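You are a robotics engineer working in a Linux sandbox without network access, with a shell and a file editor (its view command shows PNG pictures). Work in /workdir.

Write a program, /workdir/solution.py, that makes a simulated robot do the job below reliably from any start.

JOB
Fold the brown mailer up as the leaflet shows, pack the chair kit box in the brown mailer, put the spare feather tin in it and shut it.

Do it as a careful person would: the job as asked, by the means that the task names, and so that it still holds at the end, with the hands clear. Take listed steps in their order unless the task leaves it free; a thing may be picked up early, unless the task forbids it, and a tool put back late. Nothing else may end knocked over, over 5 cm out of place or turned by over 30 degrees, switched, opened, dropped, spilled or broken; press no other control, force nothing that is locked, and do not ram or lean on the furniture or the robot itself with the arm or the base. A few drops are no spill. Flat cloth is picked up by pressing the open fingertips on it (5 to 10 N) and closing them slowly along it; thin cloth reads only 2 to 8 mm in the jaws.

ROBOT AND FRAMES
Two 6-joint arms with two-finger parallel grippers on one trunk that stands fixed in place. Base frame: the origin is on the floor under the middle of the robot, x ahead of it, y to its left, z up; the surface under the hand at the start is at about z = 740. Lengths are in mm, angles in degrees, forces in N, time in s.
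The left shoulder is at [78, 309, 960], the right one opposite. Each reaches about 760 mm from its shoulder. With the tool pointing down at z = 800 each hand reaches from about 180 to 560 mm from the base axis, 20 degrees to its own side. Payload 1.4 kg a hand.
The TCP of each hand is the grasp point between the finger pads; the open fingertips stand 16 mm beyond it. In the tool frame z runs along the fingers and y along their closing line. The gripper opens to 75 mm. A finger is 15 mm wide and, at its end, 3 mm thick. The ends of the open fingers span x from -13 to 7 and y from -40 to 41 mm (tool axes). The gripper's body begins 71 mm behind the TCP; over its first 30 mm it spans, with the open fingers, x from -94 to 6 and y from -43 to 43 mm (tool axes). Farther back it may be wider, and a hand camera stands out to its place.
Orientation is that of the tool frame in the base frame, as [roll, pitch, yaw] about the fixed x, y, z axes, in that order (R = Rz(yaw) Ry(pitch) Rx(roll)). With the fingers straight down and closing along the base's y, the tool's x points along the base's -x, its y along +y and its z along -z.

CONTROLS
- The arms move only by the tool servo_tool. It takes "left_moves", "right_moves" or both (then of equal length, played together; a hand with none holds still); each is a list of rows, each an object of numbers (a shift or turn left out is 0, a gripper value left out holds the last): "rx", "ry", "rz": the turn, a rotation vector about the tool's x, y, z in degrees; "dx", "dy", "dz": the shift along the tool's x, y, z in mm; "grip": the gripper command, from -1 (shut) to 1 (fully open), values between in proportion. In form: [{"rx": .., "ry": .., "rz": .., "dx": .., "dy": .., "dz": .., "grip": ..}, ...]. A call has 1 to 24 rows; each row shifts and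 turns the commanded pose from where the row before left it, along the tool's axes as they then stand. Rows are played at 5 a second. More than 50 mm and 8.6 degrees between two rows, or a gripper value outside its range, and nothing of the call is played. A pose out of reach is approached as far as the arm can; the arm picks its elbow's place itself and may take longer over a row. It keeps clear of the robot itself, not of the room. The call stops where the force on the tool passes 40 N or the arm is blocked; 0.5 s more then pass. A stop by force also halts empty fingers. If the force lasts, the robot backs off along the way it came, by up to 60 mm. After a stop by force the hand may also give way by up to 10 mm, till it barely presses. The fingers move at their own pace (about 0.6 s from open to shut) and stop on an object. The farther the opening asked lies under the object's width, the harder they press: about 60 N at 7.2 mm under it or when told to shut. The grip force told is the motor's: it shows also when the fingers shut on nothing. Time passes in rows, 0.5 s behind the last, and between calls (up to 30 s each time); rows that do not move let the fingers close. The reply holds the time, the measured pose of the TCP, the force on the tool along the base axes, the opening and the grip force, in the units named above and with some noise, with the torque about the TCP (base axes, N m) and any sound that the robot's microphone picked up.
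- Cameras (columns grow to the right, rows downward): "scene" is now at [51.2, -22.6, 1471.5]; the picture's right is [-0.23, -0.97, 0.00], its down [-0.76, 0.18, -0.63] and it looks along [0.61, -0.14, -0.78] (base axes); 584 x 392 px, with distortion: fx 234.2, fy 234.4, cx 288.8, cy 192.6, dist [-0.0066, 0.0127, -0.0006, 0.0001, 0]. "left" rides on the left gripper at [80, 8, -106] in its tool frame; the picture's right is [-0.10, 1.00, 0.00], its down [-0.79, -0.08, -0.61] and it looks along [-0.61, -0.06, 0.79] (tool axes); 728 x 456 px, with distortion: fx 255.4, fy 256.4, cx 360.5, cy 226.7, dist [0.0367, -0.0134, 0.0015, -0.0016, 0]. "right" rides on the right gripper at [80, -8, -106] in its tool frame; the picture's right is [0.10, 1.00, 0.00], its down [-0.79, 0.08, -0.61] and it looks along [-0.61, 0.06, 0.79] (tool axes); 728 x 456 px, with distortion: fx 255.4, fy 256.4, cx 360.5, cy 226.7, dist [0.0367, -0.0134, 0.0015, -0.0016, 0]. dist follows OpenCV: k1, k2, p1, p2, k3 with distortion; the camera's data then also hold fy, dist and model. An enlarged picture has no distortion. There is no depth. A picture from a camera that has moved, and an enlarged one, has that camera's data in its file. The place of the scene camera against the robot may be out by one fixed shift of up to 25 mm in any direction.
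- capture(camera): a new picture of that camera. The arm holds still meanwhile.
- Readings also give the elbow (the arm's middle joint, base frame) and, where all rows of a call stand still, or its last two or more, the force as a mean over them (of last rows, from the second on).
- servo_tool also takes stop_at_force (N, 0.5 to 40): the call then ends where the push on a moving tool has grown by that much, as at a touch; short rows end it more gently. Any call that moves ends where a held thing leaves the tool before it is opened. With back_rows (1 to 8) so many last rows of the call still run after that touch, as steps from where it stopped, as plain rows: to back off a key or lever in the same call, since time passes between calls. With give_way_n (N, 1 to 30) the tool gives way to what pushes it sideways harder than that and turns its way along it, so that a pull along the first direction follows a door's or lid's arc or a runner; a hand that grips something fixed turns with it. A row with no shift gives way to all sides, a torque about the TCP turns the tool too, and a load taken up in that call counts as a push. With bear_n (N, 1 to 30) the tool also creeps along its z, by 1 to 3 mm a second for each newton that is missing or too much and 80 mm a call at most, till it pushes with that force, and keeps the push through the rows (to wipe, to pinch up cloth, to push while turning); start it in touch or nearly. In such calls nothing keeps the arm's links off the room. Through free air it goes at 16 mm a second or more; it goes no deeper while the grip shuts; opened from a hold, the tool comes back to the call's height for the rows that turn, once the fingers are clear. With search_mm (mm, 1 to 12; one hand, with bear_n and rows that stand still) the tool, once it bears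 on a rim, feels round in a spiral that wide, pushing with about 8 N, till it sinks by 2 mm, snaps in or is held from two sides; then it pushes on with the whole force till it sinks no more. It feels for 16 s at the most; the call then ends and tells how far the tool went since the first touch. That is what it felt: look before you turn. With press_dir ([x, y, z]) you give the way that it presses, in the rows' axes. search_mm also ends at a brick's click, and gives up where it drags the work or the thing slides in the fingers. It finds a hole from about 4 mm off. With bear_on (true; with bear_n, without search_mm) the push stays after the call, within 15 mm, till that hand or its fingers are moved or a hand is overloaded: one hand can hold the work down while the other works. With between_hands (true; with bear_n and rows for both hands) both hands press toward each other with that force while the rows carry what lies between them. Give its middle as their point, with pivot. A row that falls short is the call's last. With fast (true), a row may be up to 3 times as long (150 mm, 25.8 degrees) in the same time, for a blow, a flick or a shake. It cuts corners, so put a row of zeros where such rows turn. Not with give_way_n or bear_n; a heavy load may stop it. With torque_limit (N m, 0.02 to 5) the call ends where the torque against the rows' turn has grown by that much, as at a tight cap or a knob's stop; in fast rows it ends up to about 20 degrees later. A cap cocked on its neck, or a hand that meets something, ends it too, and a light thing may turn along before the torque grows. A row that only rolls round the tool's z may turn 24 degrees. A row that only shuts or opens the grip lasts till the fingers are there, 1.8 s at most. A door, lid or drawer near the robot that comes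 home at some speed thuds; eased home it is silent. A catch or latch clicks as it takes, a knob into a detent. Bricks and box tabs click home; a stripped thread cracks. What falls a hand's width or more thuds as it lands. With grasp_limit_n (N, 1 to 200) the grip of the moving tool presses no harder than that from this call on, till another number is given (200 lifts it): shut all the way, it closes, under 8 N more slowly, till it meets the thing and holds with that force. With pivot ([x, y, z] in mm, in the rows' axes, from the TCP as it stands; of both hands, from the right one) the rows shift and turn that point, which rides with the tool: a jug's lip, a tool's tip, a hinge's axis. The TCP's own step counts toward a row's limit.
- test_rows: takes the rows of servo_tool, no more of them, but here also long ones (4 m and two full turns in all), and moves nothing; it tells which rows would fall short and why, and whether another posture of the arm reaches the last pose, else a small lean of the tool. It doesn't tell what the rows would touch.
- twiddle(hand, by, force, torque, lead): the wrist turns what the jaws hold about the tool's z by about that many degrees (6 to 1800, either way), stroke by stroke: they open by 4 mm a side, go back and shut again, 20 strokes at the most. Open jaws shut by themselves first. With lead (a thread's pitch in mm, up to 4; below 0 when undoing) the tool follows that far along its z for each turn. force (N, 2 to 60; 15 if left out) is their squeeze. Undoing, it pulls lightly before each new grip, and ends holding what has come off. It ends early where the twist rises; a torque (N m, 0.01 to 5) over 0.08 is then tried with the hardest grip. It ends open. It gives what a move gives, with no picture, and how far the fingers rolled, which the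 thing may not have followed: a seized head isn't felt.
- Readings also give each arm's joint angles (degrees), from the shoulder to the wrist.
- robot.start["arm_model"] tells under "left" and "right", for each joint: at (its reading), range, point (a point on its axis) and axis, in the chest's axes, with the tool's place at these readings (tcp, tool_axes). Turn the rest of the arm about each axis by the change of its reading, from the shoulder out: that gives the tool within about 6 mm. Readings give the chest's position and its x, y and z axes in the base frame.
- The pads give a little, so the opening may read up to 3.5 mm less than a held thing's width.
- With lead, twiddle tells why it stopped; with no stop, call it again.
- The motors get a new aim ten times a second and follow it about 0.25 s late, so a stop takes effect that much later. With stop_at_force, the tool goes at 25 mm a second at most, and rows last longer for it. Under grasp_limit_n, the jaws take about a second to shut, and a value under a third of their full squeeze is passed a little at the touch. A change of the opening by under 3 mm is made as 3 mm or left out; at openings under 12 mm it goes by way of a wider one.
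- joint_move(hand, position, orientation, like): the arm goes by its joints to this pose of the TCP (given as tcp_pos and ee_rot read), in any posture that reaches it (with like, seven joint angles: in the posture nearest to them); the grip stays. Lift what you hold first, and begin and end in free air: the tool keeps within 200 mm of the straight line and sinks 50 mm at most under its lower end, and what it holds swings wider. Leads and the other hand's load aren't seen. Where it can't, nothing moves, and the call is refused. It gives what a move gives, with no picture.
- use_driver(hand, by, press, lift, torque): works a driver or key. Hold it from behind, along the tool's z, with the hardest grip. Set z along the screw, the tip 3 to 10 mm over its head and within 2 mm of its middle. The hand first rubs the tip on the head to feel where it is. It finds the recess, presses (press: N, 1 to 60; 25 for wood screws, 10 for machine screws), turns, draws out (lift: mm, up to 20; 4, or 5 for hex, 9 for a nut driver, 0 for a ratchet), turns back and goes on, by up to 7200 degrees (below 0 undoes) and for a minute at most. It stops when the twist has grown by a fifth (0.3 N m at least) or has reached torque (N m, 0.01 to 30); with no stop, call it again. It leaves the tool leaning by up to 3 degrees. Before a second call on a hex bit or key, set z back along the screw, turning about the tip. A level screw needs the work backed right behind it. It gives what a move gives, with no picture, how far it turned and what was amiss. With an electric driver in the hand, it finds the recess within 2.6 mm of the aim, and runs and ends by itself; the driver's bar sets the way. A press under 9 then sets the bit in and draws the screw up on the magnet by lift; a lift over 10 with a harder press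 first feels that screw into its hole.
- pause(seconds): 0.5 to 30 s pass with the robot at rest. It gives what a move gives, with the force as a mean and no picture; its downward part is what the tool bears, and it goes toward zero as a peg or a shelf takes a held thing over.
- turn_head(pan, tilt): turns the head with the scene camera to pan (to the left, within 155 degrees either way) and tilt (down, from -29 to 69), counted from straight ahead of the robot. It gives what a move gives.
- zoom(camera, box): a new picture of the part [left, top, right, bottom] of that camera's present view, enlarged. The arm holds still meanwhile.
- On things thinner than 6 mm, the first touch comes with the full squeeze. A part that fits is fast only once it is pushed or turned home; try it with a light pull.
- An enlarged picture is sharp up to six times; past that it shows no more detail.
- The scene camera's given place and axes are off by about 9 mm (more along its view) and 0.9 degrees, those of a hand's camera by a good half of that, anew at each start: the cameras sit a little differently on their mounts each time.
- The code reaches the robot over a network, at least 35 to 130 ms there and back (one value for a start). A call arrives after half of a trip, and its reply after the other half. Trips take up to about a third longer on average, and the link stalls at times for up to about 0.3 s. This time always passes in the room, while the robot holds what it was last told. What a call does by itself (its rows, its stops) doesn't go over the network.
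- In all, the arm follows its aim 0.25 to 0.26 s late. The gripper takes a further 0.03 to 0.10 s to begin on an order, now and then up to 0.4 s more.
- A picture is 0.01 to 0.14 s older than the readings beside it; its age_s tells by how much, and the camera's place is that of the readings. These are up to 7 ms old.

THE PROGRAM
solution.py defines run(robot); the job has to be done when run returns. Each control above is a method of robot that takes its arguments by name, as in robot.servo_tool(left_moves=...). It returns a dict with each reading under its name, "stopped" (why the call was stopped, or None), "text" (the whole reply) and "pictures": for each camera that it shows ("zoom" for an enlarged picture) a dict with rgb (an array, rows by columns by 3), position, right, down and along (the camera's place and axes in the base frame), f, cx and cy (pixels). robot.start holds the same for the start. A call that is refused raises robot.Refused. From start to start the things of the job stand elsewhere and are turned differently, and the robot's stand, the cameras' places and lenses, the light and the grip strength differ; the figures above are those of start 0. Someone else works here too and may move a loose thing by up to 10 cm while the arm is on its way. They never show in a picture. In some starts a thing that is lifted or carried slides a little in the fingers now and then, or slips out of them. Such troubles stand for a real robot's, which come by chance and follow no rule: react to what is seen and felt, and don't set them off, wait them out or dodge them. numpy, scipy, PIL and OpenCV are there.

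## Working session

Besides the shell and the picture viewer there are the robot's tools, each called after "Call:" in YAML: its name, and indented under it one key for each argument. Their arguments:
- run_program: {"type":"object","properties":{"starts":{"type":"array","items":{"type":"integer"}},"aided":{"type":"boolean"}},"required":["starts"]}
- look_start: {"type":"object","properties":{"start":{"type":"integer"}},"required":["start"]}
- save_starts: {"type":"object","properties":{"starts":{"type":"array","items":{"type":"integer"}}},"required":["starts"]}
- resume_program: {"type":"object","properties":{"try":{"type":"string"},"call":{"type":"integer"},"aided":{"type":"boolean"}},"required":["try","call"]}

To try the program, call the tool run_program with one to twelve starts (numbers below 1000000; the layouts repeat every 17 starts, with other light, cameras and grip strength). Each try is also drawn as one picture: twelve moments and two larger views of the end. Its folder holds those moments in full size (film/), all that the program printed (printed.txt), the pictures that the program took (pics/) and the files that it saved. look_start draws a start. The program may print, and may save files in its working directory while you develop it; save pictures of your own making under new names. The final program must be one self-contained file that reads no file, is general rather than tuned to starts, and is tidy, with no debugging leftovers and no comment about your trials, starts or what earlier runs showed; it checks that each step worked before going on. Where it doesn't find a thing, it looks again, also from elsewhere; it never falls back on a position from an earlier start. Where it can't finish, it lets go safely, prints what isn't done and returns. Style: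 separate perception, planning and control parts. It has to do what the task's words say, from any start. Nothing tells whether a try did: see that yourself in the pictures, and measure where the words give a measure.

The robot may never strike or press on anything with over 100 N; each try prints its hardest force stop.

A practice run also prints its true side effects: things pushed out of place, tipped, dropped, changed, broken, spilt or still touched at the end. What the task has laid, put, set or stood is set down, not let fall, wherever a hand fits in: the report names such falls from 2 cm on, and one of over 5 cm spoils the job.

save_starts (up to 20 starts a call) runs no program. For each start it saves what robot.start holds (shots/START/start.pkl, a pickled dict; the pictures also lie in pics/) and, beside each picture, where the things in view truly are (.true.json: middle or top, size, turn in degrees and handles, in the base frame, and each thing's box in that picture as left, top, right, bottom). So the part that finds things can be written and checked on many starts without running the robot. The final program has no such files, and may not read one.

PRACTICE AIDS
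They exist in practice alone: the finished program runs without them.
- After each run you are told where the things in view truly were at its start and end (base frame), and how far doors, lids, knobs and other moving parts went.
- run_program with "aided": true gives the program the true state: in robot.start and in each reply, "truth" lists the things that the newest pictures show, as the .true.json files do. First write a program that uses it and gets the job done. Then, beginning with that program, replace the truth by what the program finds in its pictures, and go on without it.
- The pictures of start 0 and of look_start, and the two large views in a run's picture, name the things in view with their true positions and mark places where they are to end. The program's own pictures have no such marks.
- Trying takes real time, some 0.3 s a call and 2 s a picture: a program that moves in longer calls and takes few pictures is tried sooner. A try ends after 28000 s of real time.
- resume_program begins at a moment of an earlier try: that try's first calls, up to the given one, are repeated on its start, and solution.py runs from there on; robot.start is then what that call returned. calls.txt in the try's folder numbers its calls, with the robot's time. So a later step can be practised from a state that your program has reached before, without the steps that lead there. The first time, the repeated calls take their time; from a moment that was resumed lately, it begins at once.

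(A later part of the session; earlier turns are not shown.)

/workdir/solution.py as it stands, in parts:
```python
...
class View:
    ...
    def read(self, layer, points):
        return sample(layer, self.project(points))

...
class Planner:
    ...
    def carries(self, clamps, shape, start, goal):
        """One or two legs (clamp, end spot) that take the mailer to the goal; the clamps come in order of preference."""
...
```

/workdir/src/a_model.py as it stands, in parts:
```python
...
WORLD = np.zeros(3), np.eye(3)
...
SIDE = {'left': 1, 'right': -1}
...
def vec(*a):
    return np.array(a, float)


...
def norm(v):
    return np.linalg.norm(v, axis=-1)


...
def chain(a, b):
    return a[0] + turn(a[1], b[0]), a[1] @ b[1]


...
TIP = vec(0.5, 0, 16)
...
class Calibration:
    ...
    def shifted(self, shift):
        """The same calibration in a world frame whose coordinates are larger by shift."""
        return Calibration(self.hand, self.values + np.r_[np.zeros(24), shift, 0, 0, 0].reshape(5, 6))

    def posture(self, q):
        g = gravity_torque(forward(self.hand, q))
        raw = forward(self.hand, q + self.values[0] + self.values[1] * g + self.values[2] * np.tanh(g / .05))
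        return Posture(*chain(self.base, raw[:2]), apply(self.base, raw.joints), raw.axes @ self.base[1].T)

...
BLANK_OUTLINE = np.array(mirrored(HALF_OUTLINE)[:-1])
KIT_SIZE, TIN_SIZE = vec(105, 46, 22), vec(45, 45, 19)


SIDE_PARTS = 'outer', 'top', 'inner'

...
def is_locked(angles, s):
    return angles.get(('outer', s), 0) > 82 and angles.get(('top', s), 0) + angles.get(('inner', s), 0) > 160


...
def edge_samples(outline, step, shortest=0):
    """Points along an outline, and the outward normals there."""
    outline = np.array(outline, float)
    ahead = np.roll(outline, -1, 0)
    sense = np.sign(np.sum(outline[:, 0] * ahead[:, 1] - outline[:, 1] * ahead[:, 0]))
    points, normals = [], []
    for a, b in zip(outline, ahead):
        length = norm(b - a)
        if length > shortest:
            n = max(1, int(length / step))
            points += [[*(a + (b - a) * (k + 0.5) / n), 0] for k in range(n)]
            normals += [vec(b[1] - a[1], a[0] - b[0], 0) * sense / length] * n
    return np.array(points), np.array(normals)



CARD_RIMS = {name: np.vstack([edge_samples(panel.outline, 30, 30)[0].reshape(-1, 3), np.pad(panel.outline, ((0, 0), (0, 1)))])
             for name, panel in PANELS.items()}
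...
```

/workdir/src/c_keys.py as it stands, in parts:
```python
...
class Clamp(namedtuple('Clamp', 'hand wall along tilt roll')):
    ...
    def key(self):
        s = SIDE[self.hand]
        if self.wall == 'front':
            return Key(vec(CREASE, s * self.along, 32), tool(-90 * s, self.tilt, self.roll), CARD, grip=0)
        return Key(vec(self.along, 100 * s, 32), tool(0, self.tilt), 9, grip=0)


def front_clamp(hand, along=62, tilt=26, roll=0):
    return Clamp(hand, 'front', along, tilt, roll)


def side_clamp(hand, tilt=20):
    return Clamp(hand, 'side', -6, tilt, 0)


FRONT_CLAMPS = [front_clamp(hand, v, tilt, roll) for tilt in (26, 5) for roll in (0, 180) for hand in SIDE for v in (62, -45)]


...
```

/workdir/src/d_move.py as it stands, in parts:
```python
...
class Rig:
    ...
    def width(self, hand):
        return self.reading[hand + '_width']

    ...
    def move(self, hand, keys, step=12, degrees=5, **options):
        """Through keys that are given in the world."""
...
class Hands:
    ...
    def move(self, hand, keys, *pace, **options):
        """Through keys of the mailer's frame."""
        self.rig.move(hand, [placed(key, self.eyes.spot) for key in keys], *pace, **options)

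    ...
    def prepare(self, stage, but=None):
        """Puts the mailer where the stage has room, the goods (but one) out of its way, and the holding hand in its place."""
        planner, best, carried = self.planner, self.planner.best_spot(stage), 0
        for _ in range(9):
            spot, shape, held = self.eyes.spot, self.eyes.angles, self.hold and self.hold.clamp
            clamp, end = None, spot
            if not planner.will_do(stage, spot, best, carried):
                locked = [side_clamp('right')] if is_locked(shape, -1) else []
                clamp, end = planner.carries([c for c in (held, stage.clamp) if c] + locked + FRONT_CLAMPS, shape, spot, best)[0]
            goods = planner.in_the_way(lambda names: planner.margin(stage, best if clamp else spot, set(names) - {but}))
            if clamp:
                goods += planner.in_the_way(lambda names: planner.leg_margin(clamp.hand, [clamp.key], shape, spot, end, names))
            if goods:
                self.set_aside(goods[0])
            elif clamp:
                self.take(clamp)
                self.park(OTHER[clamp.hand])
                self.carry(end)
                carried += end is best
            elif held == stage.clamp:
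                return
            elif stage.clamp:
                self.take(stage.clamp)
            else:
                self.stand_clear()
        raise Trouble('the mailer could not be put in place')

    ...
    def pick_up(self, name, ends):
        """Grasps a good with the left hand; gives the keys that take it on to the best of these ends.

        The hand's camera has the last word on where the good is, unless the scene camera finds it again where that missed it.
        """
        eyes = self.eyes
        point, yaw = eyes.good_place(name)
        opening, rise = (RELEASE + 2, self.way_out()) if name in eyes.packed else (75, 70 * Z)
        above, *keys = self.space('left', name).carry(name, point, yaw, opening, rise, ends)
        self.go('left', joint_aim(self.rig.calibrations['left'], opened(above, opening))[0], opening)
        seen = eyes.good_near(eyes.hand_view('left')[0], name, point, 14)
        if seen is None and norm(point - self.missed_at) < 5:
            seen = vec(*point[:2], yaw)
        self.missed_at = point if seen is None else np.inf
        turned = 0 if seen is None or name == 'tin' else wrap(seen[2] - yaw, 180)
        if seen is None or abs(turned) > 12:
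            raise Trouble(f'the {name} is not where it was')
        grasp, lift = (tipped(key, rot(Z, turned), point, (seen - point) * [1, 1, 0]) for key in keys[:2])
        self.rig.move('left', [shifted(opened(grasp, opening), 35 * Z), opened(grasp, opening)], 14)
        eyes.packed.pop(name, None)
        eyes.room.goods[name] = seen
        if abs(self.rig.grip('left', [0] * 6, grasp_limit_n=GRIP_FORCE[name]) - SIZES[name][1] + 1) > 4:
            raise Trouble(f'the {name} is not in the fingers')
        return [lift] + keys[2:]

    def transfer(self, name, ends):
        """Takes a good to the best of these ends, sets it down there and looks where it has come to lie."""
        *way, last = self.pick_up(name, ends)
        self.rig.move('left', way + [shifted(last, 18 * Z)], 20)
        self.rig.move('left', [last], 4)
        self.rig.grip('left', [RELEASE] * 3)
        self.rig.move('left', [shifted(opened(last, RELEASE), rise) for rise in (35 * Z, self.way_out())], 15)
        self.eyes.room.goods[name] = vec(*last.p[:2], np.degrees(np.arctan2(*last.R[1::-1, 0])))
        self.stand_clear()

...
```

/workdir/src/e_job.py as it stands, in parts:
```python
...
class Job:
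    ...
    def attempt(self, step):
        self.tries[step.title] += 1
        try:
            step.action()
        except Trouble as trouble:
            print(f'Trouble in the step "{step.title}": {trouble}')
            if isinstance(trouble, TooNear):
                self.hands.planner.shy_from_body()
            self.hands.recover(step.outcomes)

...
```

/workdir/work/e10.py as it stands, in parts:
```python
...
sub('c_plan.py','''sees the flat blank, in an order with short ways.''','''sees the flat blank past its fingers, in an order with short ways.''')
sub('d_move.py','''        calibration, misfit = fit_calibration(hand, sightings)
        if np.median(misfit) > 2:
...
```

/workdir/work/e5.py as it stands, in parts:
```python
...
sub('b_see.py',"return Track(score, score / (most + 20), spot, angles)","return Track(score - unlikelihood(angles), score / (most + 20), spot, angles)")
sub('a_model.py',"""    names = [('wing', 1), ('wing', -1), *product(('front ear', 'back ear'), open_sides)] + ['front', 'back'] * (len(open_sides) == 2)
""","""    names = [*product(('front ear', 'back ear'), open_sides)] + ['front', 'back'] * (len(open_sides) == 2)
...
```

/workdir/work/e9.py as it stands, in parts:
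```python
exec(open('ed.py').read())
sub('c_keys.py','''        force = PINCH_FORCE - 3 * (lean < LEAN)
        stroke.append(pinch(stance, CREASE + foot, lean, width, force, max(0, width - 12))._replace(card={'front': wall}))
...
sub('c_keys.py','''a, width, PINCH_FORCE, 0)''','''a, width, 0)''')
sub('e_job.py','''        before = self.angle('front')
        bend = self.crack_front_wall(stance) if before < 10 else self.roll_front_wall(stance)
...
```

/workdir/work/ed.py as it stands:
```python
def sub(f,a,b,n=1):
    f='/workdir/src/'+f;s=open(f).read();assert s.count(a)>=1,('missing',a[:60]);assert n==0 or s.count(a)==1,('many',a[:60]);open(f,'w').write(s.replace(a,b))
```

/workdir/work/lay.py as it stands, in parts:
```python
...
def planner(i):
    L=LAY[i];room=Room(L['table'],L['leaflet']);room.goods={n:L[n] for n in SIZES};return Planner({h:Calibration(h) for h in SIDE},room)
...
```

```bash
cd /workdir; cat src/b_see.py src/b_zeyes.py
```

```text
# ======================================================================================
# Perception
# ======================================================================================

def camera_pose(picture):
    return np.array(picture['position'], float), Rotation.from_matrix(
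        np.array([picture['right'], picture['down'], picture['along']], float).T).as_matrix()


class View:
    """A picture together with the pose of its camera in the world."""

    def __init__(self, picture, pose):
        self.picture, self.pose = picture, pose
        self.rgb = np.asarray(picture['rgb'], np.float32)[..., :3] + 4
        self.pale = np.log(cv2.GaussianBlur(self.rgb[..., 2], (0, 0), 0.7))

    def project(self, points, pose=None):
        """Pixels of world points; those that the lens cannot show land far outside the picture."""
        p, R = pose or self.pose
        lens, local = self.picture, (points - p) @ R
        depth = np.maximum(local[..., 2], 1e-3)
        x, y = local[..., 0] / depth, local[..., 1] / depth
        k1, k2, p1, p2, k3 = lens.get('dist', [0] * 5)
        r2 = np.minimum(x * x + y * y, 3.3)
        scale = 1 + k1 * r2 + k2 * r2 ** 2 + k3 * r2 ** 3
        column = lens['cx'] + lens['f'] * (x * scale + 2 * p1 * x * y + p2 * (r2 + 2 * x * x))
        row = lens['cy'] + lens.get('fy', lens['f']) * (y * scale + 2 * p2 * x * y + p1 * (r2 + 2 * y * y))
        return np.clip(np.stack([column, row], -1), -5000, 5000)

    def shows(self, pixels, border=0):
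        return ((pixels >= border) & (pixels <= np.array(self.rgb.shape[1::-1]) - 1 - border)).all(-1)

    def read(self, layer, points):
        return sample(layer, self.project(points))

    def balance(self, table_points):
        """Takes the table's colour for neutral grey and derives the layers that the searches use."""
        colours = self.read(self.rgb, table_points).reshape(-1, 3)
        colours = colours[np.isfinite(colours[:, 0]) & (colours.mean(1) > 45)]
        if len(colours) < 20:
            raise Trouble('the picture shows too little of the table')
        warmth = np.log(colours[:, 0] / colours[:, 2])
        colours = colours[warmth < np.percentile(warmth, 15) + 0.12]
        rgb = self.rgb / np.median(colours[colours.mean(1) >= np.percentile(colours.mean(1), 40)], 0)
        soft = np.log(cv2.GaussianBlur(rgb, (0, 0), 0.7))
        self.light, self.redness = rgb.mean(2), rgb[..., 0] - rgb[..., 2]
        self.brown = (soft[..., 0] - soft[..., 2]) / 0.6
        return self


def sample(layer, pixels):
    """Bilinear lookup that gives NaN outside the picture."""
    flat = np.asarray(pixels, np.float32).reshape(-1, 2)
    padded = np.vstack([flat, np.zeros((-len(flat) % 256, 2), np.float32)]).reshape(-1, 256, 2)
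    values = cv2.remap(layer, padded, None, cv2.INTER_LINEAR, borderValue=(np.nan,) * 4)
    return values.reshape((-1,) + layer.shape[2:])[:len(flat)].reshape(pixels.shape[:-1] + layer.shape[2:])


def grid(xs, ys, z):
    return np.stack(np.broadcast_arrays(np.asarray(xs, float)[:, None], np.asarray(ys, float)[None], z), -1)


TABLE_MIDDLE = grid(np.arange(290, 620, 12), np.arange(-500, 400, 12), TABLE_Z)


def best_match(plan, xs, ys, pattern, yaws):
    """The spot (x, y, yaw) at which a pattern of (u, v) fits a plan view best, and its share of a full fit."""
    cell, best = xs[1] - xs[0], (None, -np.inf)
    weights, reach = pattern
    n = int(reach / cell)
    offsets = grid(np.arange(-n, n + 1) * cell, np.arange(-n, n + 1) * cell, 0)
    plan = np.pad(np.nan_to_num(plan).astype(np.float32), n)
    for yaw in yaws:
        template = weights(offsets @ rot(Z, yaw)).astype(np.float32)
        fit = cv2.matchTemplate(plan, template, cv2.TM_CCORR) / np.abs(template).sum()
        i, j = np.unravel_index(fit.argmax(), fit.shape)
        if fit[i, j] > best[1]:
            best = vec(xs[i], ys[j], yaw), fit[i, j]
    return best


# ---------------------------------------------------------------- the flat blank

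def blank_pattern():
    outside = outline_distances(BLANK_OUTLINE)
    inside = ndimage.distance_transform_edt(outside == 0)
    bands = ((inside > 0) & (inside < 26)) * 1.0 - ((outside > 0) & (outside < 22))
    return (lambda p: ndimage.map_coordinates(bands, [p[..., 1] + 300, p[..., 0] + 180], order=1)), 310


BLANK_PATTERN = blank_pattern()
BLANK_EDGE = edge_samples(BLANK_OUTLINE, 5, 9)


def spot_blank(view, near=None):
    """A rough spot of the flat blank: anywhere on the table, or near where it is expected."""
    xs, ys, yaws = np.arange(60, 860, 4.), np.arange(-760, 560, 4.), np.arange(-180, 180, 3)
    if near is not None:
        xs, ys = near[0] + np.arange(-400, 400, 4.), near[1] + np.arange(-400, 400, 4.)
        yaws = near[2] + np.arange(-12, 13, 2)
    points = grid(xs, ys, TABLE_Z + CARD)
    plan = (np.clip(view.read(view.brown, points), 0, 1) * 2 - 1) * (view.read(view.light, points) > 0.35)
    return best_match(plan, xs, ys, BLANK_PATTERN, yaws)


def card_edges(view, pixels, across, reach):
    """Searches across an expected outline for the step from card to table, to a fraction of a pixel."""
    offsets, k = np.arange(-reach - 4, reach + 4.01, 0.5), 6
    lines = pixels[:, None] + across[:, None] * offsets[:, None]
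    red, light = sample(view.redness, lines), sample(view.light, lines)
    share = red / (light + 0.05)
    plausible = (share[:, :-2 * k] > 0.25) & (np.abs(share[:, 2 * k:]) < 0.18) & (light[:, 2 * k:] > 0.5 * light[:, :-2 * k])
    step = np.nan_to_num(plausible * (red[:, k - 2:-k - 2] - red[:, k + 2:2 - k]) / (light[:, :-2 * k] + 0.05))
    line, at = np.arange(len(pixels)), np.argmax(step * (1 - 0.5 * np.abs(offsets[k:-k]) / (reach + 1)), 1)
    profile = red[line[:, None], at[:, None] + np.arange(2 * k + 1)]
    covered = np.clip((profile - profile[:, -1:]) / (profile[:, :1] - profile[:, -1:] + 1e-6), 0, 1).sum(1)
    found = offsets[at] + 0.5 * (covered - 0.5)
    return (step[line, at] > 0.08) & np.isfinite(found), np.nan_to_num(found)


def nudged(pose, change):
    return pose[0] + change[:3], from_rvec(change[3:]) @ pose[1]


def camera_from_blank(view, spot):
    """The camera's pose given the blank's spot, and the weights of its six values (mm and degrees)."""
    points, normals = apply(on_table(spot), BLANK_EDGE[0] + CARD * Z), BLANK_EDGE[1] @ rot(Z, spot[2]).T
    pose = view.pose
    for reach in (18, 10, 6, 4, 3):
        pixels = view.project(points, pose)
        along = view.project(points + np.cross(Z, normals), pose) - pixels
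        across = np.c_[-along[:, 1], along[:, 0]] / (norm(along)[:, None] + 1e-9)
        good, found = card_edges(view, pixels, across, reach)
        if good.sum() < 50:
            raise Trouble('too little of the blank is in view')
        seen = pixels + across * found[:, None]

        def misfit(change):
            return np.r_[((view.project(points[good], nudged(pose, change)) - seen[good]) * across[good]).sum(1),
                         change * 0.005 * reach]
        fit = least_squares(misfit, np.zeros(6), loss='cauchy', f_scale=max(0.5, reach / 6))
        pose = nudged(pose, fit.x)
    if np.median(np.abs(fit.fun)) > 0.5:
        raise Trouble('the outline does not fit the picture')
    covariance = np.linalg.inv(fit.jac.T @ fit.jac) * 0.8 ** 2 + np.diag([0.35] * 3 + [0.1] * 3) ** 2
    return pose, np.linalg.cholesky(np.linalg.inv(covariance)).T


Sighting = namedtuple('Sighting', 'q mount pose weights')


def fit_calibration(hand, sightings):
    """The calibration that explains where the hand's camera was seen to be, and the misfit of each sighting."""
    q, mount = np.array([s.q for s in sightings]), sightings[0].mount
    p, R = (np.array([s.pose[i] for s in sightings]) for i in (0, 1))
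    weights = np.array([s.weights for s in sightings])

    def model(x):
        return Calibration(hand, Calibration.USUAL + x.reshape(5, 6) * Calibration.SPREAD)

    def misfit(x):
        seen = model(x).camera(q, mount)
        return np.r_[turn(weights, np.c_[seen[0] - p, rvec(seen[1] @ tr(R))]).ravel(), x]
    fit = least_squares(misfit, least_squares(misfit, np.zeros(30)).x, loss='soft_l1', f_scale=2)
    return model(fit.x), np.sqrt(np.mean(fit.fun[:-30].reshape(-1, 6) ** 2, 1))


# ---------------------------------------------------------------- the leaflet, the table and the goods

TABLE_SIZE = vec(540, 1100)
LEAFLET_UP = vec(sind(30), 0, cosd(30))


def leaflet_pattern():
    """Points on and around the leaflet, from the middle of its foot, and whether they are light or dark."""
    def printed(ups, lefts):
        return [up * LEAFLET_UP + left * Y for up in ups for left in lefts]
    light = printed([7, 95, 181, 266], np.arange(-200, 201, 25)) + printed(np.arange(20, 290, 20), [-204, -65, 68, 202]) \
        + printed([285], np.arange(-200, -40, 20))
    dark = printed([45, 60, 130, 150, 218, 236], [-148, -134, -120, -14, 0, 14, 120, 134, 148]) \
        + printed([24, 70], np.arange(-190, -75, 14)) + printed([32, 46, 60], [-192, -78]) \
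        + [vec(-8, left, 0) for left in np.arange(-200, 201, 20)]
    return np.array(light + dark), np.r_[np.full(len(light), 1 / len(light)), np.full(len(dark), -1 / len(dark))]


def spot_leaflet(view):
    points, weights = leaflet_pattern()
    layer, best = np.log(cv2.GaussianBlur(view.light, (0, 0), 0.8)), vec(520, 250, 0)
    for reach, step in (((200, 230, 16), (8, 8, 4)), ((10, 10, 4), (2, 2, 1))):
        spots = best + mesh(*(np.arange(-r, r + 1, s) for r, s in zip(reach, step)))
        values = view.read(layer, apply(on_table(spots), points))
        fit = np.nan_to_num((values @ weights) / (values.std(1) + 0.05))
        best = spots[fit.argmax()]
    return best, fit.max()


def spot_table(view, blank, leaflet):
    """The table top's corner that is nearest and farthest to the right; the table stands square to the robot."""
    xs, ys = np.arange(0, 1000, 5.), np.arange(-1000, 800, 5.)
    points = grid(xs, ys, TABLE_Z)
    grey = np.nan_to_num(np.sign(np.minimum(0.2 - np.abs(view.read(view.brown, points)), view.read(view.light, points) - 0.4)))
    behind = apply(inverse(on_table(leaflet)), points)
    grey[(behind[..., 0] > 0) & (behind[..., 1] > -230) | (points[..., 0] < 210)] = 0
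    grey[card_gap(stacked(panel_poses({})), apply(inverse(on_table(blank)), points.reshape(-1, 3))).reshape(grey.shape) < 10] = 0
    fit = cv2.matchTemplate(grey.astype(np.float32), np.ones((TABLE_SIZE // 5).astype(int), np.float32), cv2.TM_CCORR)
    i, j = np.unravel_index(fit.argmax(), fit.shape)
    return vec(xs[i], ys[j])


SIZES = {'kit': KIT_SIZE, 'tin': TIN_SIZE}
LABELS = {'kit': edge_samples(mirrored([(-49, 19.5), (49, 19.5)]), 11),
          'tin': edge_samples([(20.5 * cosd(a), 20.5 * sind(a)) for a in range(0, 360, 18)], 11)}
# The tin's metal rim may be darker or brighter than its label, so the step to the dark is at either edge of the rim.
RIMS = {'kit': (0,), 'tin': (0, 2.3)}


def spot_good(view, name, area, floor=0.0, ignore=None):
    """The spot of the kit box or the tin within an area (two corners), by the cream label on its top, and how well it fits."""
    (points, normals), yaws = LABELS[name], np.arange(-90, 90, 5) if name == 'kit' else np.zeros(1)
    for cell, gap in ((2.5, 3.5), (0.5, 1.5)):
        n, best = int(62 / cell), (-np.inf, None)
        xs, ys = (np.arange(low - n * cell, high + n * cell, cell) for low, high in zip(*area))
        places = grid(xs, ys, TABLE_Z + floor + SIZES[name][2])
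        plan = np.where(ignore(places) if ignore else False, np.nan, view.read(view.pale, places))
        windows = np.lib.stride_tricks.sliding_window_view(plan, (len(xs) - 2 * n, len(ys) - 2 * n))
        for yaw in yaws:
            def ring(offset):
                rows, columns, _ = np.round((points + offset * normals) @ rot(Z, yaw).T / cell).astype(int).T + n
                return windows[rows, columns]
            contrast = np.nan_to_num(np.max([ring(rim - gap) - ring(rim + gap) for rim in RIMS[name]], 0))
            fit = np.sort(np.tanh(contrast / 0.4), 0)[:len(points) * 2 // 3].mean(0)
            i, j = np.unravel_index(fit.argmax(), fit.shape)
            if fit[i, j] > best[0]:
                best = fit[i, j], vec(xs[n + i], ys[n + j], yaw)
        fit, spot = best
        area, yaws = (spot[:2] - 5, spot[:2] + 5), spot[2] + (np.arange(-5, 6) if name == 'kit' else np.zeros(1))
    return spot, fit


# ---------------------------------------------------------------- the mailer while it is folded

def card_samples():
    """Points on the rim of both faces of every panel: panel, place, outward normal and the crease they lie on."""
    names, rows = list(PANELS), []
    for index, (name, panel) in enumerate(PANELS.items()):
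        for point, normal in zip(*edge_samples(panel.outline, 8, 5)):
            crease = -1
            for other, part in PANELS.items():
                if part.parent and name in (other, part.parent) and abs((point - part.hinge) @ np.cross(part.axis, Z)) < 0.2:
                    crease = names.index(other)
            rows += [(index, point + depth * Z, normal, crease) for depth in (0, CARD)]
    return [np.array(column) for column in zip(*rows)]


CARD_SAMPLES = card_samples()
DIRECTIONS = 12


class Evidence:
    """What one picture says for or against a guess at the mailer's place and hinge angles."""

    def __init__(self, view, hiding, table_corner):
        height, width = view.light.shape
        self.view, self.clear = view, np.ones((height, width), np.float32)
        for points, radii in hiding:
            depths = (points - view.pose[0]) @ view.pose[1][:, 2]
            for pixel, depth, radius in zip(view.project(points), depths, radii):
                if depth > 45:
                    cv2.circle(self.clear, (int(pixel[0]), int(pixel[1])), int((radius + 9) * view.picture['f'] / depth), 0, -1)
        self.table = np.clip(1.5 - 3 * view.brown, 0, 1) * np.clip(view.light * 5 - 1.5, 0, 1)
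        self.card = np.clip(3 * view.brown - 1, 0, 1)
        # The floor is as brown as the card, so only brown that lies over the table counts against an outline.
        top = view.project(mesh(*zip(table_corner + 10, table_corner + TABLE_SIZE - 10), [TABLE_Z])[[0, 1, 3, 2]])
        self.stray_card = self.card * cv2.fillPoly(np.zeros((height, width), np.uint8), [top.astype(np.int32)], 1)
        layers = cv2.GaussianBlur(np.dstack([np.log(view.light), 0.3 * view.brown]), (0, 0), 0.8)
        dy, dx = np.gradient(layers, axis=(0, 1))
        pixels, ridges = np.float32(np.mgrid[:height, :width][::-1].transpose(1, 2, 0)), []
        for angle in np.arange(DIRECTIONS) * 180 / DIRECTIONS:
            c, s = np.float32(cosd(angle)), np.float32(sind(angle))
            across, along = norm(dx * c + dy * s), norm(dy * c - dx * s)
            beside = [cv2.remap(across, pixels + np.float32([k * c, k * s]), None, cv2.INTER_LINEAR) for k in (-1, 1)]
            ridges.append((across >= np.maximum(*beside)) * (along < 0.5 * across) * across ** 2 / (across ** 2 + 0.025 ** 2))
        self.ridges = {blur: np.array([np.minimum(cv2.GaussianBlur(r, (0, 0), blur) * 2.5 * blur, 1) for r in ridges])
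                       for blur in (2.5, 1.1)}

    def rim(self, spot, angles):
        """The rim samples in the mailer's frame for a batch of guesses, and how each should look."""
        panel, local, outward, crease = CARD_SAMPLES
        count = max([np.size(a) for a in angles.values()] + [1])
        poses = panel_poses({name: np.broadcast_to(angles.get(name, 0), count) for name in PANELS})
        p = np.stack([np.broadcast_to(pose[0], (count, 3)) for pose in poses.values()], 1).astype(np.float32)
        R = np.stack([np.broadcast_to(pose[1], (count, 3, 3)) for pose in poses.values()], 1).astype(np.float32)
        eye = apply(inverse(on_table(spot)), self.view.pose[0][None])[0].astype(np.float32)
        points, out = p[:, panel] + turn(R[:, panel], np.float32(local)), turn(R[:, panel], np.float32(outward))
        face = R[..., 2][:, panel] * np.float32(np.sign(local[:, 2:] - CARD / 2))
        face_seen, cut_seen = ((eye - points) * face).sum(-1) > 0, ((eye - points) * out).sum(-1) > 0
        bend = np.stack([np.broadcast_to(np.abs(angles.get(name, 0)), count) for name in PANELS], 1)[:, crease]
        weight = (face_seen | cut_seen) * np.where(crease < 0, 1, np.clip(bend / 40 - 0.4, 0, 1))
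        own_eye = turn(tr(R), eye - p)[:, :, None]
        ray = (points[:, None] - p[:, :, None]) @ R - own_eye
        t = (CARD / 2 - own_eye[..., 2]) / (ray[..., 2] + 1e-6)
        miss = beside_outline(own_eye[..., :2] + t[..., None] * ray[..., :2])
        other = np.arange(len(PANELS))[:, None] != panel
        weight = weight * ~(other & (miss < 0.5) & (t > 0) & (t < 1)).any(1)
        backed = (other & (miss < 3.5) & (t > 0)).any(1) | (crease >= 0) & face_seen
        rim = face_seen != cut_seen
        return points, np.cross(face, out), np.where(face_seen[..., None], out, face), weight, rim, backed

    def support(self, place, samples, blur):
        """How well the picture bears out these samples with the mailer at that pose, and the most that it could."""
        points, tangent, away, weight, rim, backed = samples
        pixels, along, outward = (self.view.project(apply(place, points + d)) for d in (0, tangent, away))
        along = along - pixels
        length = norm(along) + 1e-6
        across = np.stack([-along[..., 1], along[..., 0]], -1) / length[..., None]
        across = across * np.sign(((outward - pixels) * across).sum(-1))[..., None]
        direction = np.round(np.arctan2(across[..., 1], across[..., 0]) * DIRECTIONS / np.pi).astype(int) % DIRECTIONS
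        ridges, height = self.ridges[blur], len(self.clear)
        edge = sample(ridges.reshape(-1, ridges.shape[2]), pixels + direction[..., None] * [0, height])
        inside, outside = (pixels + k * (blur + 1.4) * across for k in (-1, 1))
        table_out = sample(self.table, outside)
        score = np.where(rim, 1, 0.4) * (edge - 0.3) - sample(self.table, inside) \
            + np.where(rim & ~backed, table_out * sample(self.card, inside) - 0.6 * sample(self.stray_card, outside), -0.5 * table_out * ~rim)
        weight = weight * sample(self.clear, pixels) * np.minimum(length / np.median(length), 1)
        return np.nansum(score * weight, -1), np.nansum((np.where(rim, 0.7, 0.28) + (rim & ~backed)) * weight, -1)


Track = namedtuple('Track', 'score fit spot angles')


def track_mailer(picture, spot, angles, loose, slack):
    """Refines the mailer's spot (within slack: mm, degrees) and the loose hinges (name: degrees either way)."""
    first_spot, first, angles = spot, dict(angles), dict(angles)

    def slide(reach, step, blur):
        spots = spot + mesh(*(np.arange(-np.ceil(r / s), np.ceil(r / s) + 1) * s for r, s in zip(reach, step)))
        samples = picture.rim(spot, angles)
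        keep = np.flatnonzero(samples[3][0] > 0)[::min(1 + len(spots) // 700, 6)]
        samples = [a[0, keep] for a in samples]
        score = np.concatenate([picture.support(on_table(part), samples, blur)[0] for part in np.array_split(spots, 1 + len(spots) // 500)])
        return spots[np.argmax(score - (((spots - first_spot) / [slack[0], slack[0], slack[1]]) ** 2).sum(1))]

    def unlikelihood(guess):
        return 3 * sum(((guess.get(name, 0) - first.get(name, 0)) / loose[name]) ** 2 for name in loose)

    def swing(mix, offsets, blur):
        guesses = {name: angles.get(name, 0) + mix.get(name, 0) * offsets for name in PANELS}
        score = picture.support(on_table(spot), picture.rim(spot, guesses), blur)[0] - unlikelihood(guesses)
        best = np.argmax(np.where(np.minimum(guesses['front'], guesses['back']) < -3, -np.inf, score))
        angles.update({name: guesses[name][best] for name in mix})

    mixes = [{name: 1} for name in PANELS if name in loose]
    mixes += [{parent: 1, child: ratio} for parent, child, ratio in (('back', 'lid', -1.4), ('back', 'lid', -1), ('lid', 'tuck', -1))
              if parent in loose and child in loose]
    coarse = np.clip(slack[0] / 12, 3, 11)
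    spot = slide((slack[0], slack[0], slack[1]), (coarse, coarse, coarse / 2), 2.5)
    for blur, share in ((2.5, 1), (2.5, 0.5), (1.1, 0.8), (1.1, 0)):
        for mix in mixes:
            name = next(iter(mix))
            step = {'back': 0.4, 'lid': 0.5}.get(name, 1) * blur * len(mix)
            n = max(4, int(loose[name] * share / step))
            swing(mix, np.arange(-n, n + 1) * step, blur)
        spot = slide(vec(2, 2, 1) * (blur - 0.3), vec(1, 1, 0.4) * (blur - 0.3), blur)
    (score,), (most,) = picture.support(on_table(spot), picture.rim(spot, angles), 1.1)
    return Track(score - unlikelihood(angles), score / (most + 20), spot, angles)


GOOD_FIT, POOR_FIT = 0.3, 0.18


class Eyes:
    """Takes the pictures and keeps what they tell about the room, the goods and the mailer.

    The world frame is set by the blank as the scene camera first sees it; the hands are calibrated against it.
    """

    def __init__(self, robot, rig):
        self.robot, self.rig = robot, rig
        self.mounts = {hand: chain(inverse(rig.pose(hand)), camera_pose(robot.start['pictures'][hand])) for hand in SIDE}
        self.fix, self.wide, self.room = WORLD, None, None
        self.spot, self.angles, self.packed = None, {}, {}

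    def scene_view(self, reply):
        picture, = reply['pictures'].values()
        return View(picture, chain(self.fix, camera_pose(picture))).balance(TABLE_MIDDLE)

    def overview(self):
        self.wide = self.scene_view(self.robot.capture(camera='scene'))
        return self.wide

    def close_up(self, points):
        pixels, size = self.wide.project(points.reshape(-1, 3)), vec(*self.wide.light.shape[::-1])
        half = size / 2 * np.clip((np.ptp(pixels, axis=0) / size).max() + 0.05, 0.3, 1)
        middle = np.clip((pixels.min(0) + pixels.max(0)) / 2, half, size - half)
        return self.scene_view(self.robot.zoom(camera='scene', box=np.r_[middle - half, middle + half].tolist()))

    def hand_view(self, hand):
        """A hand camera's picture, and the joint readings that go with it."""
        picture = self.robot.capture(camera=hand)['pictures'][hand]
        q = solve(hand, chain(camera_pose(picture), inverse(self.mounts[hand])))
        return View(picture, self.rig.calibrations[hand].camera(q, self.mounts[hand])), q

    def survey(self, pan, tilt):
        """Finds the blank, corrects the scene camera's pose by it, and finds the rest of the room."""
        self.robot.turn_head(pan=pan, tilt=tilt)
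        self.fix = WORLD
        spot, fit = spot_blank(self.overview())
        if fit < 0.3:
            raise Trouble('the blank was not found')
        view = self.close_up(apply(on_table(spot), card_points({})))
        seen = camera_from_blank(view, spot)[0]
        yaw = rvec(view.pose[1] @ seen[1].T)[2]
        gauge = (view.pose[0] - rot(Z, yaw) @ seen[0]) * [1, 1, 0], rot(Z, yaw)
        self.spot = vec(*chain(gauge, on_table(spot))[0][:2], spot[2] + yaw)
        self.fix = chain(chain(gauge, seen), inverse(view.pose))
        self.wide.pose = chain(self.fix, self.wide.pose)
        leaflet, fit = spot_leaflet(self.wide)
        if fit < 1.2:
            raise Trouble('the leaflet was not found')
        self.room = Room(spot_table(self.wide, self.spot, leaflet), leaflet)
        if self.look_at_goods(SIZES):
            raise Trouble('the kit box or the tin was not found')

    def shift_world(self, shift):
        room, move = self.room, (shift, np.eye(3))
        self.fix, self.wide.pose, self.spot = chain(move, self.fix), chain(move, self.wide.pose), self.spot + shift
        room.table, room.leaflet = room.table + shift[:2], room.leaflet + shift
        room.goods = {name: spot + shift for name, spot in room.goods.items()}

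    def sighting(self, hand):
        """Where the flat blank shows a hand's camera to be."""
        view, q = self.hand_view(hand)
        found, fit = spot_blank(view.balance(TABLE_MIDDLE), self.spot)
        if fit < 0.16:
            raise Trouble('the blank is not in view')
        view.pose = chain(chain(on_table(self.spot), inverse(on_table(found))), view.pose)
        return Sighting(q, self.mounts[hand], *camera_from_blank(view, self.spot))

    def look(self, loose=None, guesses=({},), reach=12, spring=0, hidden=False):
        """Follows the mailer and its hinges, beginning with each guess at what has changed.

        Loose tells how far single hinges may be off, spring how far all that a touch can move. A poor fit at the old
        place counts only if the mailer is mostly hidden by an arm, or is not found anywhere else.
        """
        def slack(shape):
            usual = {name: degrees for name, degrees in springy(shape, spring or 8).items() if spring or name in ('back', 'lid')}
            return {**usual, **(loose or {})}
        evidence = partial(Evidence, hiding=self.rig.in_sight(), table_corner=self.room.table)
        shapes, tracks = [{**self.angles, **guess} for guess in guesses], []
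        for search in (None, (110, 20), (280, 60)):
            spot = track_mailer(evidence(self.overview()), self.spot, shapes[0], {}, search).spot if search else self.spot
            picture = evidence(self.close_up(apply(on_table(spot), np.vstack([card_points(shape) for shape in shapes]))))
            tracks.append(max((track_mailer(picture, spot, shape, slack(shape), (reach, 2 + reach / 6)) for shape in shapes),
                              key=lambda track: track.score))
            if tracks[-1].fit > GOOD_FIT or hidden and tracks[0].fit > POOR_FIT:
                break
        best = tracks[-1] if tracks[-1].fit > GOOD_FIT else tracks[0]
        if best.fit <= POOR_FIT:
            raise Trouble('the mailer does not look as expected')
        self.spot, self.angles = best.spot, settled(best.angles)

    def in_mailer(self, spot):
        return (spot - self.spot) @ rot(Z, self.spot[2])

    def look_at_goods(self, names):
        """Finds these goods, on the table or in the mailer; gives the names of those that are not to be seen."""
        room, missing = self.room, []
        area = room.table + [0, 400], room.table + TABLE_SIZE
        view = self.close_up(mesh(*zip(*area), [TABLE_Z]))

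        def misleading(name, points):
            """The leaflet, and for the tin also the kit box's label."""
            x, y, _ = np.moveaxis(apply(inverse(on_table(room.leaflet)), points), -1, 0)
            ruled_out = (x > 0) & (y > -220 - 0.3 * x)
            if name == 'tin' and 'kit' not in missing:
                middle, yaw = self.good_place('kit')
                ruled_out |= box_gap(((points - middle) @ rot(Z, yaw))[..., :2], KIT_SIZE[:2] / 2) < -3
            return ruled_out
        for name in sorted(names):
            spot, fit = spot_good(view, name, area, ignore=partial(misleading, name))
            u, v, _ = self.in_mailer(spot)
            if fit < 0.5:
                missing.append(name)
            elif is_locked(self.angles, 1) and abs(u) < 45 and abs(v) < 90:
                self.packed[name] = self.in_mailer(spot_good(view, name, (spot[:2] - 5, spot[:2] + 5), CARD)[0])
                del room.goods[name]
            else:
                room.goods[name] = spot
        return missing

    def good_place(self, name):
        """The middle of a good's underside and the good's turn, in the world."""
        if name in self.packed:
            return apply(on_table(self.spot), vec(*self.packed[name][:2], CARD))[0], self.spot[2] + self.packed[name][2]
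        return on_table(self.room.goods[name])[0], self.room.goods[name][2]

    def good_near(self, view, name, point, reach):
        """The spot of a good whose underside should be at that point, or None."""
        spot, fit = spot_good(view, name, (point[:2] - reach, point[:2] + reach), point[2] - TABLE_Z)
        return spot if fit > 0.3 else None
```

```bash
cd /workdir/work; cat ed.py; cat ../src/z_dev.py; python - <<'P'
exec(open('ed.py').read())
sub('d_move.py',"locked = [side_clamp('right')] if is_locked(shape, -1) else []\n                clamp, end = planner.carries([c for c in (held, stage.clamp) if c] + locked + FRONT_CLAMPS, shape, spot, best)[0]",
"clamp, end = planner.carries([c for c in (held, stage.clamp) if c] + free_clamps(shape), shape, spot, best)[0]")
sub('c_keys.py',"""FRONT_CLAMPS = [front_clamp(hand, v, tilt, roll) for tilt in (26, 5) for roll in (0, 180) for hand in SIDE for v in (62, -45)]
""","""def free_clamps(angles):
    \"\"\"The right wall can be gripped from when it is locked till the lid's wing stands over it; the front wall always.\"\"\"
    side = [side_clamp('right')] if is_locked(angles, -1) and angles.get(('wing', -1), 0) < 45 else []
    return side + [front_clamp(hand, v, tilt, roll) for tilt, roll, hand, v in product((26, 5), (0, 180), SIDE, (62, -45))]
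""")
sub('d_move.py',"        return [lift] + keys[2:]\n","        return [grasp, lift] + keys[2:]\n")
sub('d_move.py','''        """Takes a good to the best of these ends, sets it down there and looks where it has come to lie."""
        *way, last = self.pick_up(name, ends)
        self.rig.move('left', way + [shifted(last, 18 * Z)], 20)
''','''        """Takes a good to the best of these ends, sets it down there and looks where it has come to lie."""
        *way, last = self.pick_up(name, ends)
        try:
            self.rig.move('left', way + [shifted(last, 18 * Z)], 20)
        except Trouble:
            self.put_back(way)
            raise
''')
sub('d_move.py','''    def transfer(self, name, ends):
''','''    def put_back(self, way):
        """A good that is still in the fingers goes back the way it came, so that it is not let fall."""
        if self.rig.width('left') > TIN_SIZE[0] - 10:
            tip = chain(self.rig.posture('left'), (TIP, WORLD[1]))[0]
            self.rig.move('left', way[np.argmin([norm(key.p - tip) for key in way])::-1], 14)

    def transfer(self, name, ends):
''')
sub('e_job.py',"""        except Trouble as trouble:
            print(f'Trouble in""","""        except (Trouble, self.rig.robot.Refused) as trouble:
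            print(f'Trouble in""")
sub('a_model.py',"    return np.array(points), np.array(normals)\n\n\n\n","    return np.array(points), np.array(normals)\n\n\n")
sub('a_model.py',"vec(45, 45, 19)\n\n\nSIDE_PARTS","vec(45, 45, 19)\nSIDE_PARTS")
P
cd ..; grep -n FRONT_CLAMPS src/* work/*.py | head; ./build.sh; python - <<'P'
import ast,re,collections
s=open('solution.py').read();t=ast.parse(s)
uses=collections.Counter()
for n in ast.walk(t):
    if isinstance(n,ast.Name) and isinstance(n.ctx,ast.Load): uses[n.id]+=1
    if isinstance(n,ast.Attribute) and isinstance(n.ctx,ast.Load): uses[n.attr]+=1
defs=set()
for n in ast.walk(t):
    if isinstance(n,(ast.FunctionDef,ast.ClassDef)): defs.add(n.name)
    if isinstance(n,ast.Name) and isinstance(n.ctx,ast.Store): defs.add(n.id)
    if isinstance(n,ast.Attribute) and isinstance(n.ctx,ast.Store): defs.add(n.attr)
    if isinstance(n,ast.alias): defs.add(n.asname or n.name)
print([d for d in defs if not uses[d]])
for f in ast.walk(t):
    if isinstance(f,ast.FunctionDef):
        loads={n.id for n in ast.walk(f) if isinstance(n,ast.Name) and isinstance(n.ctx,ast.Load)}
        st={n.id for n in ast.walk(f) if isinstance(n,ast.Name) and isinstance(n.ctx,ast.Store)}|{a.arg for a in f.args.args}
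        u=st-loads-{'_','self'}
        if u: print(f.name,u)
print(max(map(len,s.splitlines())), len(s.splitlines()), sum(len(l)>130 for l in s.splitlines()))
P
```

```text
def sub(f,a,b,n=1):
    f='/workdir/src/'+f;s=open(f).read();assert s.count(a)>=1,('missing',a[:60]);assert n==0 or s.count(a)==1,('many',a[:60]);open(f,'w').write(s.replace(a,b))


# ---------------------------------------------------------------- DEV TAIL
import pickle, time, glob, os, traceback
np.set_printoptions(precision=1, suppress=True, linewidth=190)
DEV = dict(n=0, truth=None, G=None, states={}, log=[], t0=time.time())
def pname(n):
    w=n.replace('brown mailer','').split();s={'left':1,'right':-1}.get(w[0]);r=' '.join(w[1:] if s else w)
    r={'front wall':'front','back wall':'back','tuck flap':'tuck','outer wall':'outer','wall top':'top','inner wall':'inner','lid wing':'wing'}.get(r,r)
    return (r,s) if s else r
def short(n): return n[:2] if isinstance(n,str) else 'rl'[n[1]>0]+''.join(w[0] for w in n[0].split())
def tidy(s): return re.sub(r'\[ ','[',re.sub(r'\.(?=[ \]])','',re.sub(' +',' ',s)))
LOG=open('dev.txt','w')
def say(*a):
    LOG.write(tidy(' '.join(map(str,a)))+'\n');LOG.flush()
class Spy:
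    def __init__(s,robot): s.r=robot;s.start=robot.start;s.Refused=robot.Refused
    def __getattr__(s,name):
        def call(**k):
            DEV['n']+=1;r=getattr(s.r,name)(**k)
            if r.get('truth'):
                DEV['truth']=r['truth']
                for t in r['truth']:
                    if 'brown' not in t['name'] and 'centre' in t:
                        c=vec(*t['centre']);o=DEV.setdefault(t['name'],c)
                        if norm(c-o)>1.6 and not DEV.get('carrying'): say('   MOVED',DEV['n'],t['name'],o,c-o);DEV[t['name']]=c
            if 'time_s' in r: DEV['time']=r['time_s']
            if name=='joint_move': say('   anchor',DEV['n'],k['hand'],vec(*r[k['hand']+'_tcp_pos'])-k['position'],r['stopped'])
            if name=='servo_tool':
                for l in r['text'].split('\n'):
                    if re.search('stopped|heard|out of reach|refused',l): say('   >>',DEV['n'],l[:170])
            return r
        return call
def truth_spot(name='brown mailer'):
    t=[t for t in DEV['truth'] or [] if t['name']==name]
    if not t: return None
    s=vec(*t[0]['centre'][:2],t[0]['yaw']+90*(name=='brown mailer'))
    if DEV['G'] is None: return s
    return vec(*chain(DEV['G'],on_table(s))[0][:2],wrap(s[2]+rvec(DEV['G'][1])[2]))
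def truth_angles(): return {pname(t['name']):t['now'] for t in DEV['truth'] or [] if 'now' in t}
def report(eyes):
    T=truth_angles();s=truth_spot();o=[]
    for n in PANELS:
        b=eyes.angles.get(n,0)
        if abs(b)>2 or abs(T.get(n,0))>2: o.append('%s%.0f'%(short(n),b)+('(%.0f)'%T[n] if n in T and abs(T[n]-b)>2.5 else '?'*(bool(T) and n not in T)))
    return '%s%s %s'%(eyes.spot.round(),'' if s is None else ' e%s'%(eyes.spot-s),' '.join(o))
_track=track_mailer
def track_mailer(*a):
    t=_track(*a);DEV['fits'].append('%.2f:%.0f'%(t.fit,t.score))
    v=a[0].view;pickle.dump(dict(n=DEV['n'],picture=v.picture if DEV.get('last')!=DEV['n'] else None,pose=v.pose,arms=DEV['arms'] if DEV.get('last')!=DEV['n'] else None,args=a[1:],got=tuple(t),ts=truth_spot(),ta=truth_angles()),LOOKS);LOOKS.flush();DEV['last']=DEV['n']
    return t
LOOKS=open('looks.pkl','wb')
DEV['fits']=[]
_look=Eyes.look
def look(s,*a,**k):
    DEV['fits']=[];DEV['arms']=[tuple(np.float32(x) for x in a) for a in s.rig.in_sight()]
    try: _look(s,*a,**k)
    finally: say('  look',DEV['n'],'/'.join(DEV['fits']),report(s))
Eyes.look=look
_survey=Eyes.survey
def survey(s,*a):
    try: _survey(s,*a)
    except Trouble as e: say('survey',a,e);raise
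    t=truth_spot()
    if t is not None: DEV['G']=chain(on_table(s.spot),inverse(on_table(t)))
    say('survey',s.spot,'leaflet',s.room.leaflet,'table',s.room.table,s.room.goods)
Eyes.survey=survey
_shift=Eyes.shift_world
def shift_world(s,d):
    _shift(s,d)
    if DEV['G'] is not None: DEV['G']=chain((d,np.eye(3)),DEV['G'])
Eyes.shift_world=shift_world
_good=spot_good
def spot_good(view,name,*a,**k):
    s,f=_good(view,name,*a,**k);t=truth_spot({'kit':'chair kit box','tin':'spare feather tin'}[name])
    say('   good',DEV['n'],name,s.round(),'%.2f'%f,'' if t is None else 'e%s'%vec(*(s-t)[:2],wrap(s[2]-t[2],180)*(name=='kit')));return s,f
_fit=fit_calibration
def fit_calibration(h,S):
    c,m=_fit(h,S);say('  cal',h,len(S),'misfit',m,'offsets',c.values[0],'base',c.values[4]);return c,m
_sight=Eyes.sighting
def sighting(s,h):
    try: return _sight(s,h)
    except Trouble as e: say('   sighting',DEV['n'],e);raise
Eyes.sighting=sighting
_play=Rig.play
def play(s,hand,aims,*a,**k):
    try: _play(s,hand,aims,*a,**k)
    finally:
        if DEV.get('eyes') is not None and DEV['eyes'].spot is not None:
            P=inverse(on_table(DEV['eyes'].spot));c=s.calibrations[hand];a=chain(P,c.posture(solve(hand,s.pose(hand)))[:2]);b=chain(P,c.posture(solve(hand,s.aims[hand][:2]))[:2])
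            fr=[f for f in traceback.extract_stack() if f.name not in('play','move','grip','move_hold','travel','go','go_to')][-1]
            say('     .',DEV['n'],fr.name,hand[0],len(aims),'tip',(a[0]+a[1]@TIP).round(),'lead',(b[0]+b[1]@TIP-a[0]-a[1]@TIP).round(),'%.1f'%norm(rvec(a[1].T@b[1])),'F',(P[1]@s.reading[hand+'_force']).round(),'w',s.width(hand))
Rig.play=play
for _n in ('take','carry','set_aside'):
    def _wrap(f,n):
        def g(s,*a): say('  ',n,DEV['n'],*[tuple(x) if isinstance(x,tuple) else x for x in a]);return f(s,*a)
        return g
    setattr(Hands,_n,_wrap(getattr(Hands,_n),_n))
_place=Hands.place_blank
def place_blank(s):
    st=_place(s);say('   stance',DEV['n'],*st);return st
Hands.place_blank=place_blank
_transfer=Hands.transfer
def transfer(s,*a):
    DEV['carrying']=True
    try: _transfer(s,*a)
    finally: DEV['carrying']=False
Hands.transfer=transfer
def plain(job,index):
    e,h=job.eyes,job.hands
    return dict(index=index,cal={k:c.values if c.fitted else None for k,c in job.rig.calibrations.items()},aims={k:tuple(a) for k,a in job.rig.aims.items()},
      reading={k:v for k,v in job.rig.reading.items() if k not in('pictures','truth')},mounts=e.mounts,fix=e.fix,wide=(e.wide.picture,e.wide.pose),spot=e.spot,angles=dict(e.angles),
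      room=(e.room.table,e.room.leaflet,dict(e.room.goods)),hold=h.hold and (tuple(h.hold.clamp),)+tuple(h.hold[1:]),packed=dict(e.packed),laid=set(job.laid),clicks=(job.rig.clicks,dict(job.clicks_before)),G=DEV['G'])
def restore(robot,S):
    job=Job.__new__(Job);real=robot.start;robot.start=dict(S['reading'],pictures={h:S['wide'][0] for h in SIDE});job.__init__(robot);e=job.eyes
    for k,v in S['cal'].items():
        if v is not None: job.rig.calibrations[k]=Calibration(k,v)
    job.rig.aims={k:Aim(*a) for k,a in S['aims'].items()};e.mounts,e.fix,e.spot,e.angles=S['mounts'],S['fix'],S['spot'],S['angles']
    e.wide=View(*S['wide']).balance(TABLE_MIDDLE);e.room=Room(*S['room'][:2]);e.room.goods=S['room'][2];job.hands=Hands(job.rig,e)
    job.hands.hold=S['hold'] and Hold(Clamp(*S['hold'][0]),*S['hold'][1:]);e.packed=S['packed'];job.laid=S.get('laid',set());DEV['G']=S['G'];job.rig.clicks,job.clicks_before=S.get('clicks',(0,{s:-1 for s in (1,-1) if is_locked(e.angles,s)}));return job
def run(robot):
    robot=Spy(robot);index=0
    if CFG.get('resume'):
        name,call=CFG['resume'];S=pickle.load(open(glob.glob('/workdir/runs/%s*/states.pkl'%name)[0],'rb'))[call];DEV['n']=call;job=restore(robot,S);index=S['index']
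    else:
        job=Job(robot);job.survey()
    DEV['eyes']=job.eyes;titles=[st.title for st in job.steps()];fails=0
    def save(i): DEV['states'][DEV['n']]=plain(job,i);pickle.dump(DEV['states'],open('states.pkl','wb'))
    def attempt(st):
        i=titles.index(st.title);save(i)
        if i>=CFG.get('until',99): raise SystemExit('until')
        def action():
            nonlocal fails
            say('STEP',i,st.title,'call',DEV['n'],'t=%s'%DEV.get('time'),'real %.0f'%(time.time()-DEV['t0']),job.eyes.packed or '');print(i,end=' ')
            try: st.action()
            except Trouble as e:
                say('TROUBLE',DEV['n'],e,[f.name for f in traceback.extract_tb(e.__traceback__)][2:]);fails+=1
                if fails>CFG.get('fails',99): raise SystemExit('trouble %s'%e)
                raise
        Job.attempt(job,st._replace(action=action))
    job.attempt=attempt
    try:
        if CFG.get('test'): return CFG['test'](job)
        job.work();save(99);print('TODO' if job.todo() else 'DONE',[st.title for st in job.todo()[:1]])
    except (Trouble,SystemExit) as e: print('GAVE UP',e);say('GAVE UP',e)
    except Exception as e: say(traceback.format_exc()[-900:]);raise
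    say('END',DEV['n'],DEV.get('time'),'real %.0f'%(time.time()-DEV['t0']),report(job.eyes))
work/final_copy.py:1064:FRONT_CLAMPS = [front_clamp(hand, v, tilt, roll) for tilt in (26, 5) for roll in (0, 180) for hand in SIDE for v in (62, -45)]
work/final_copy.py:1844:                clamp, end = planner.carries([c for c in (held, stage.clamp) if c] + locked + FRONT_CLAMPS, shape, spot, best)[0]
work/t2.py:8:for c in FRONT_CLAMPS:
['run', 'shows', '__init__', '_']
145 2293 21
```

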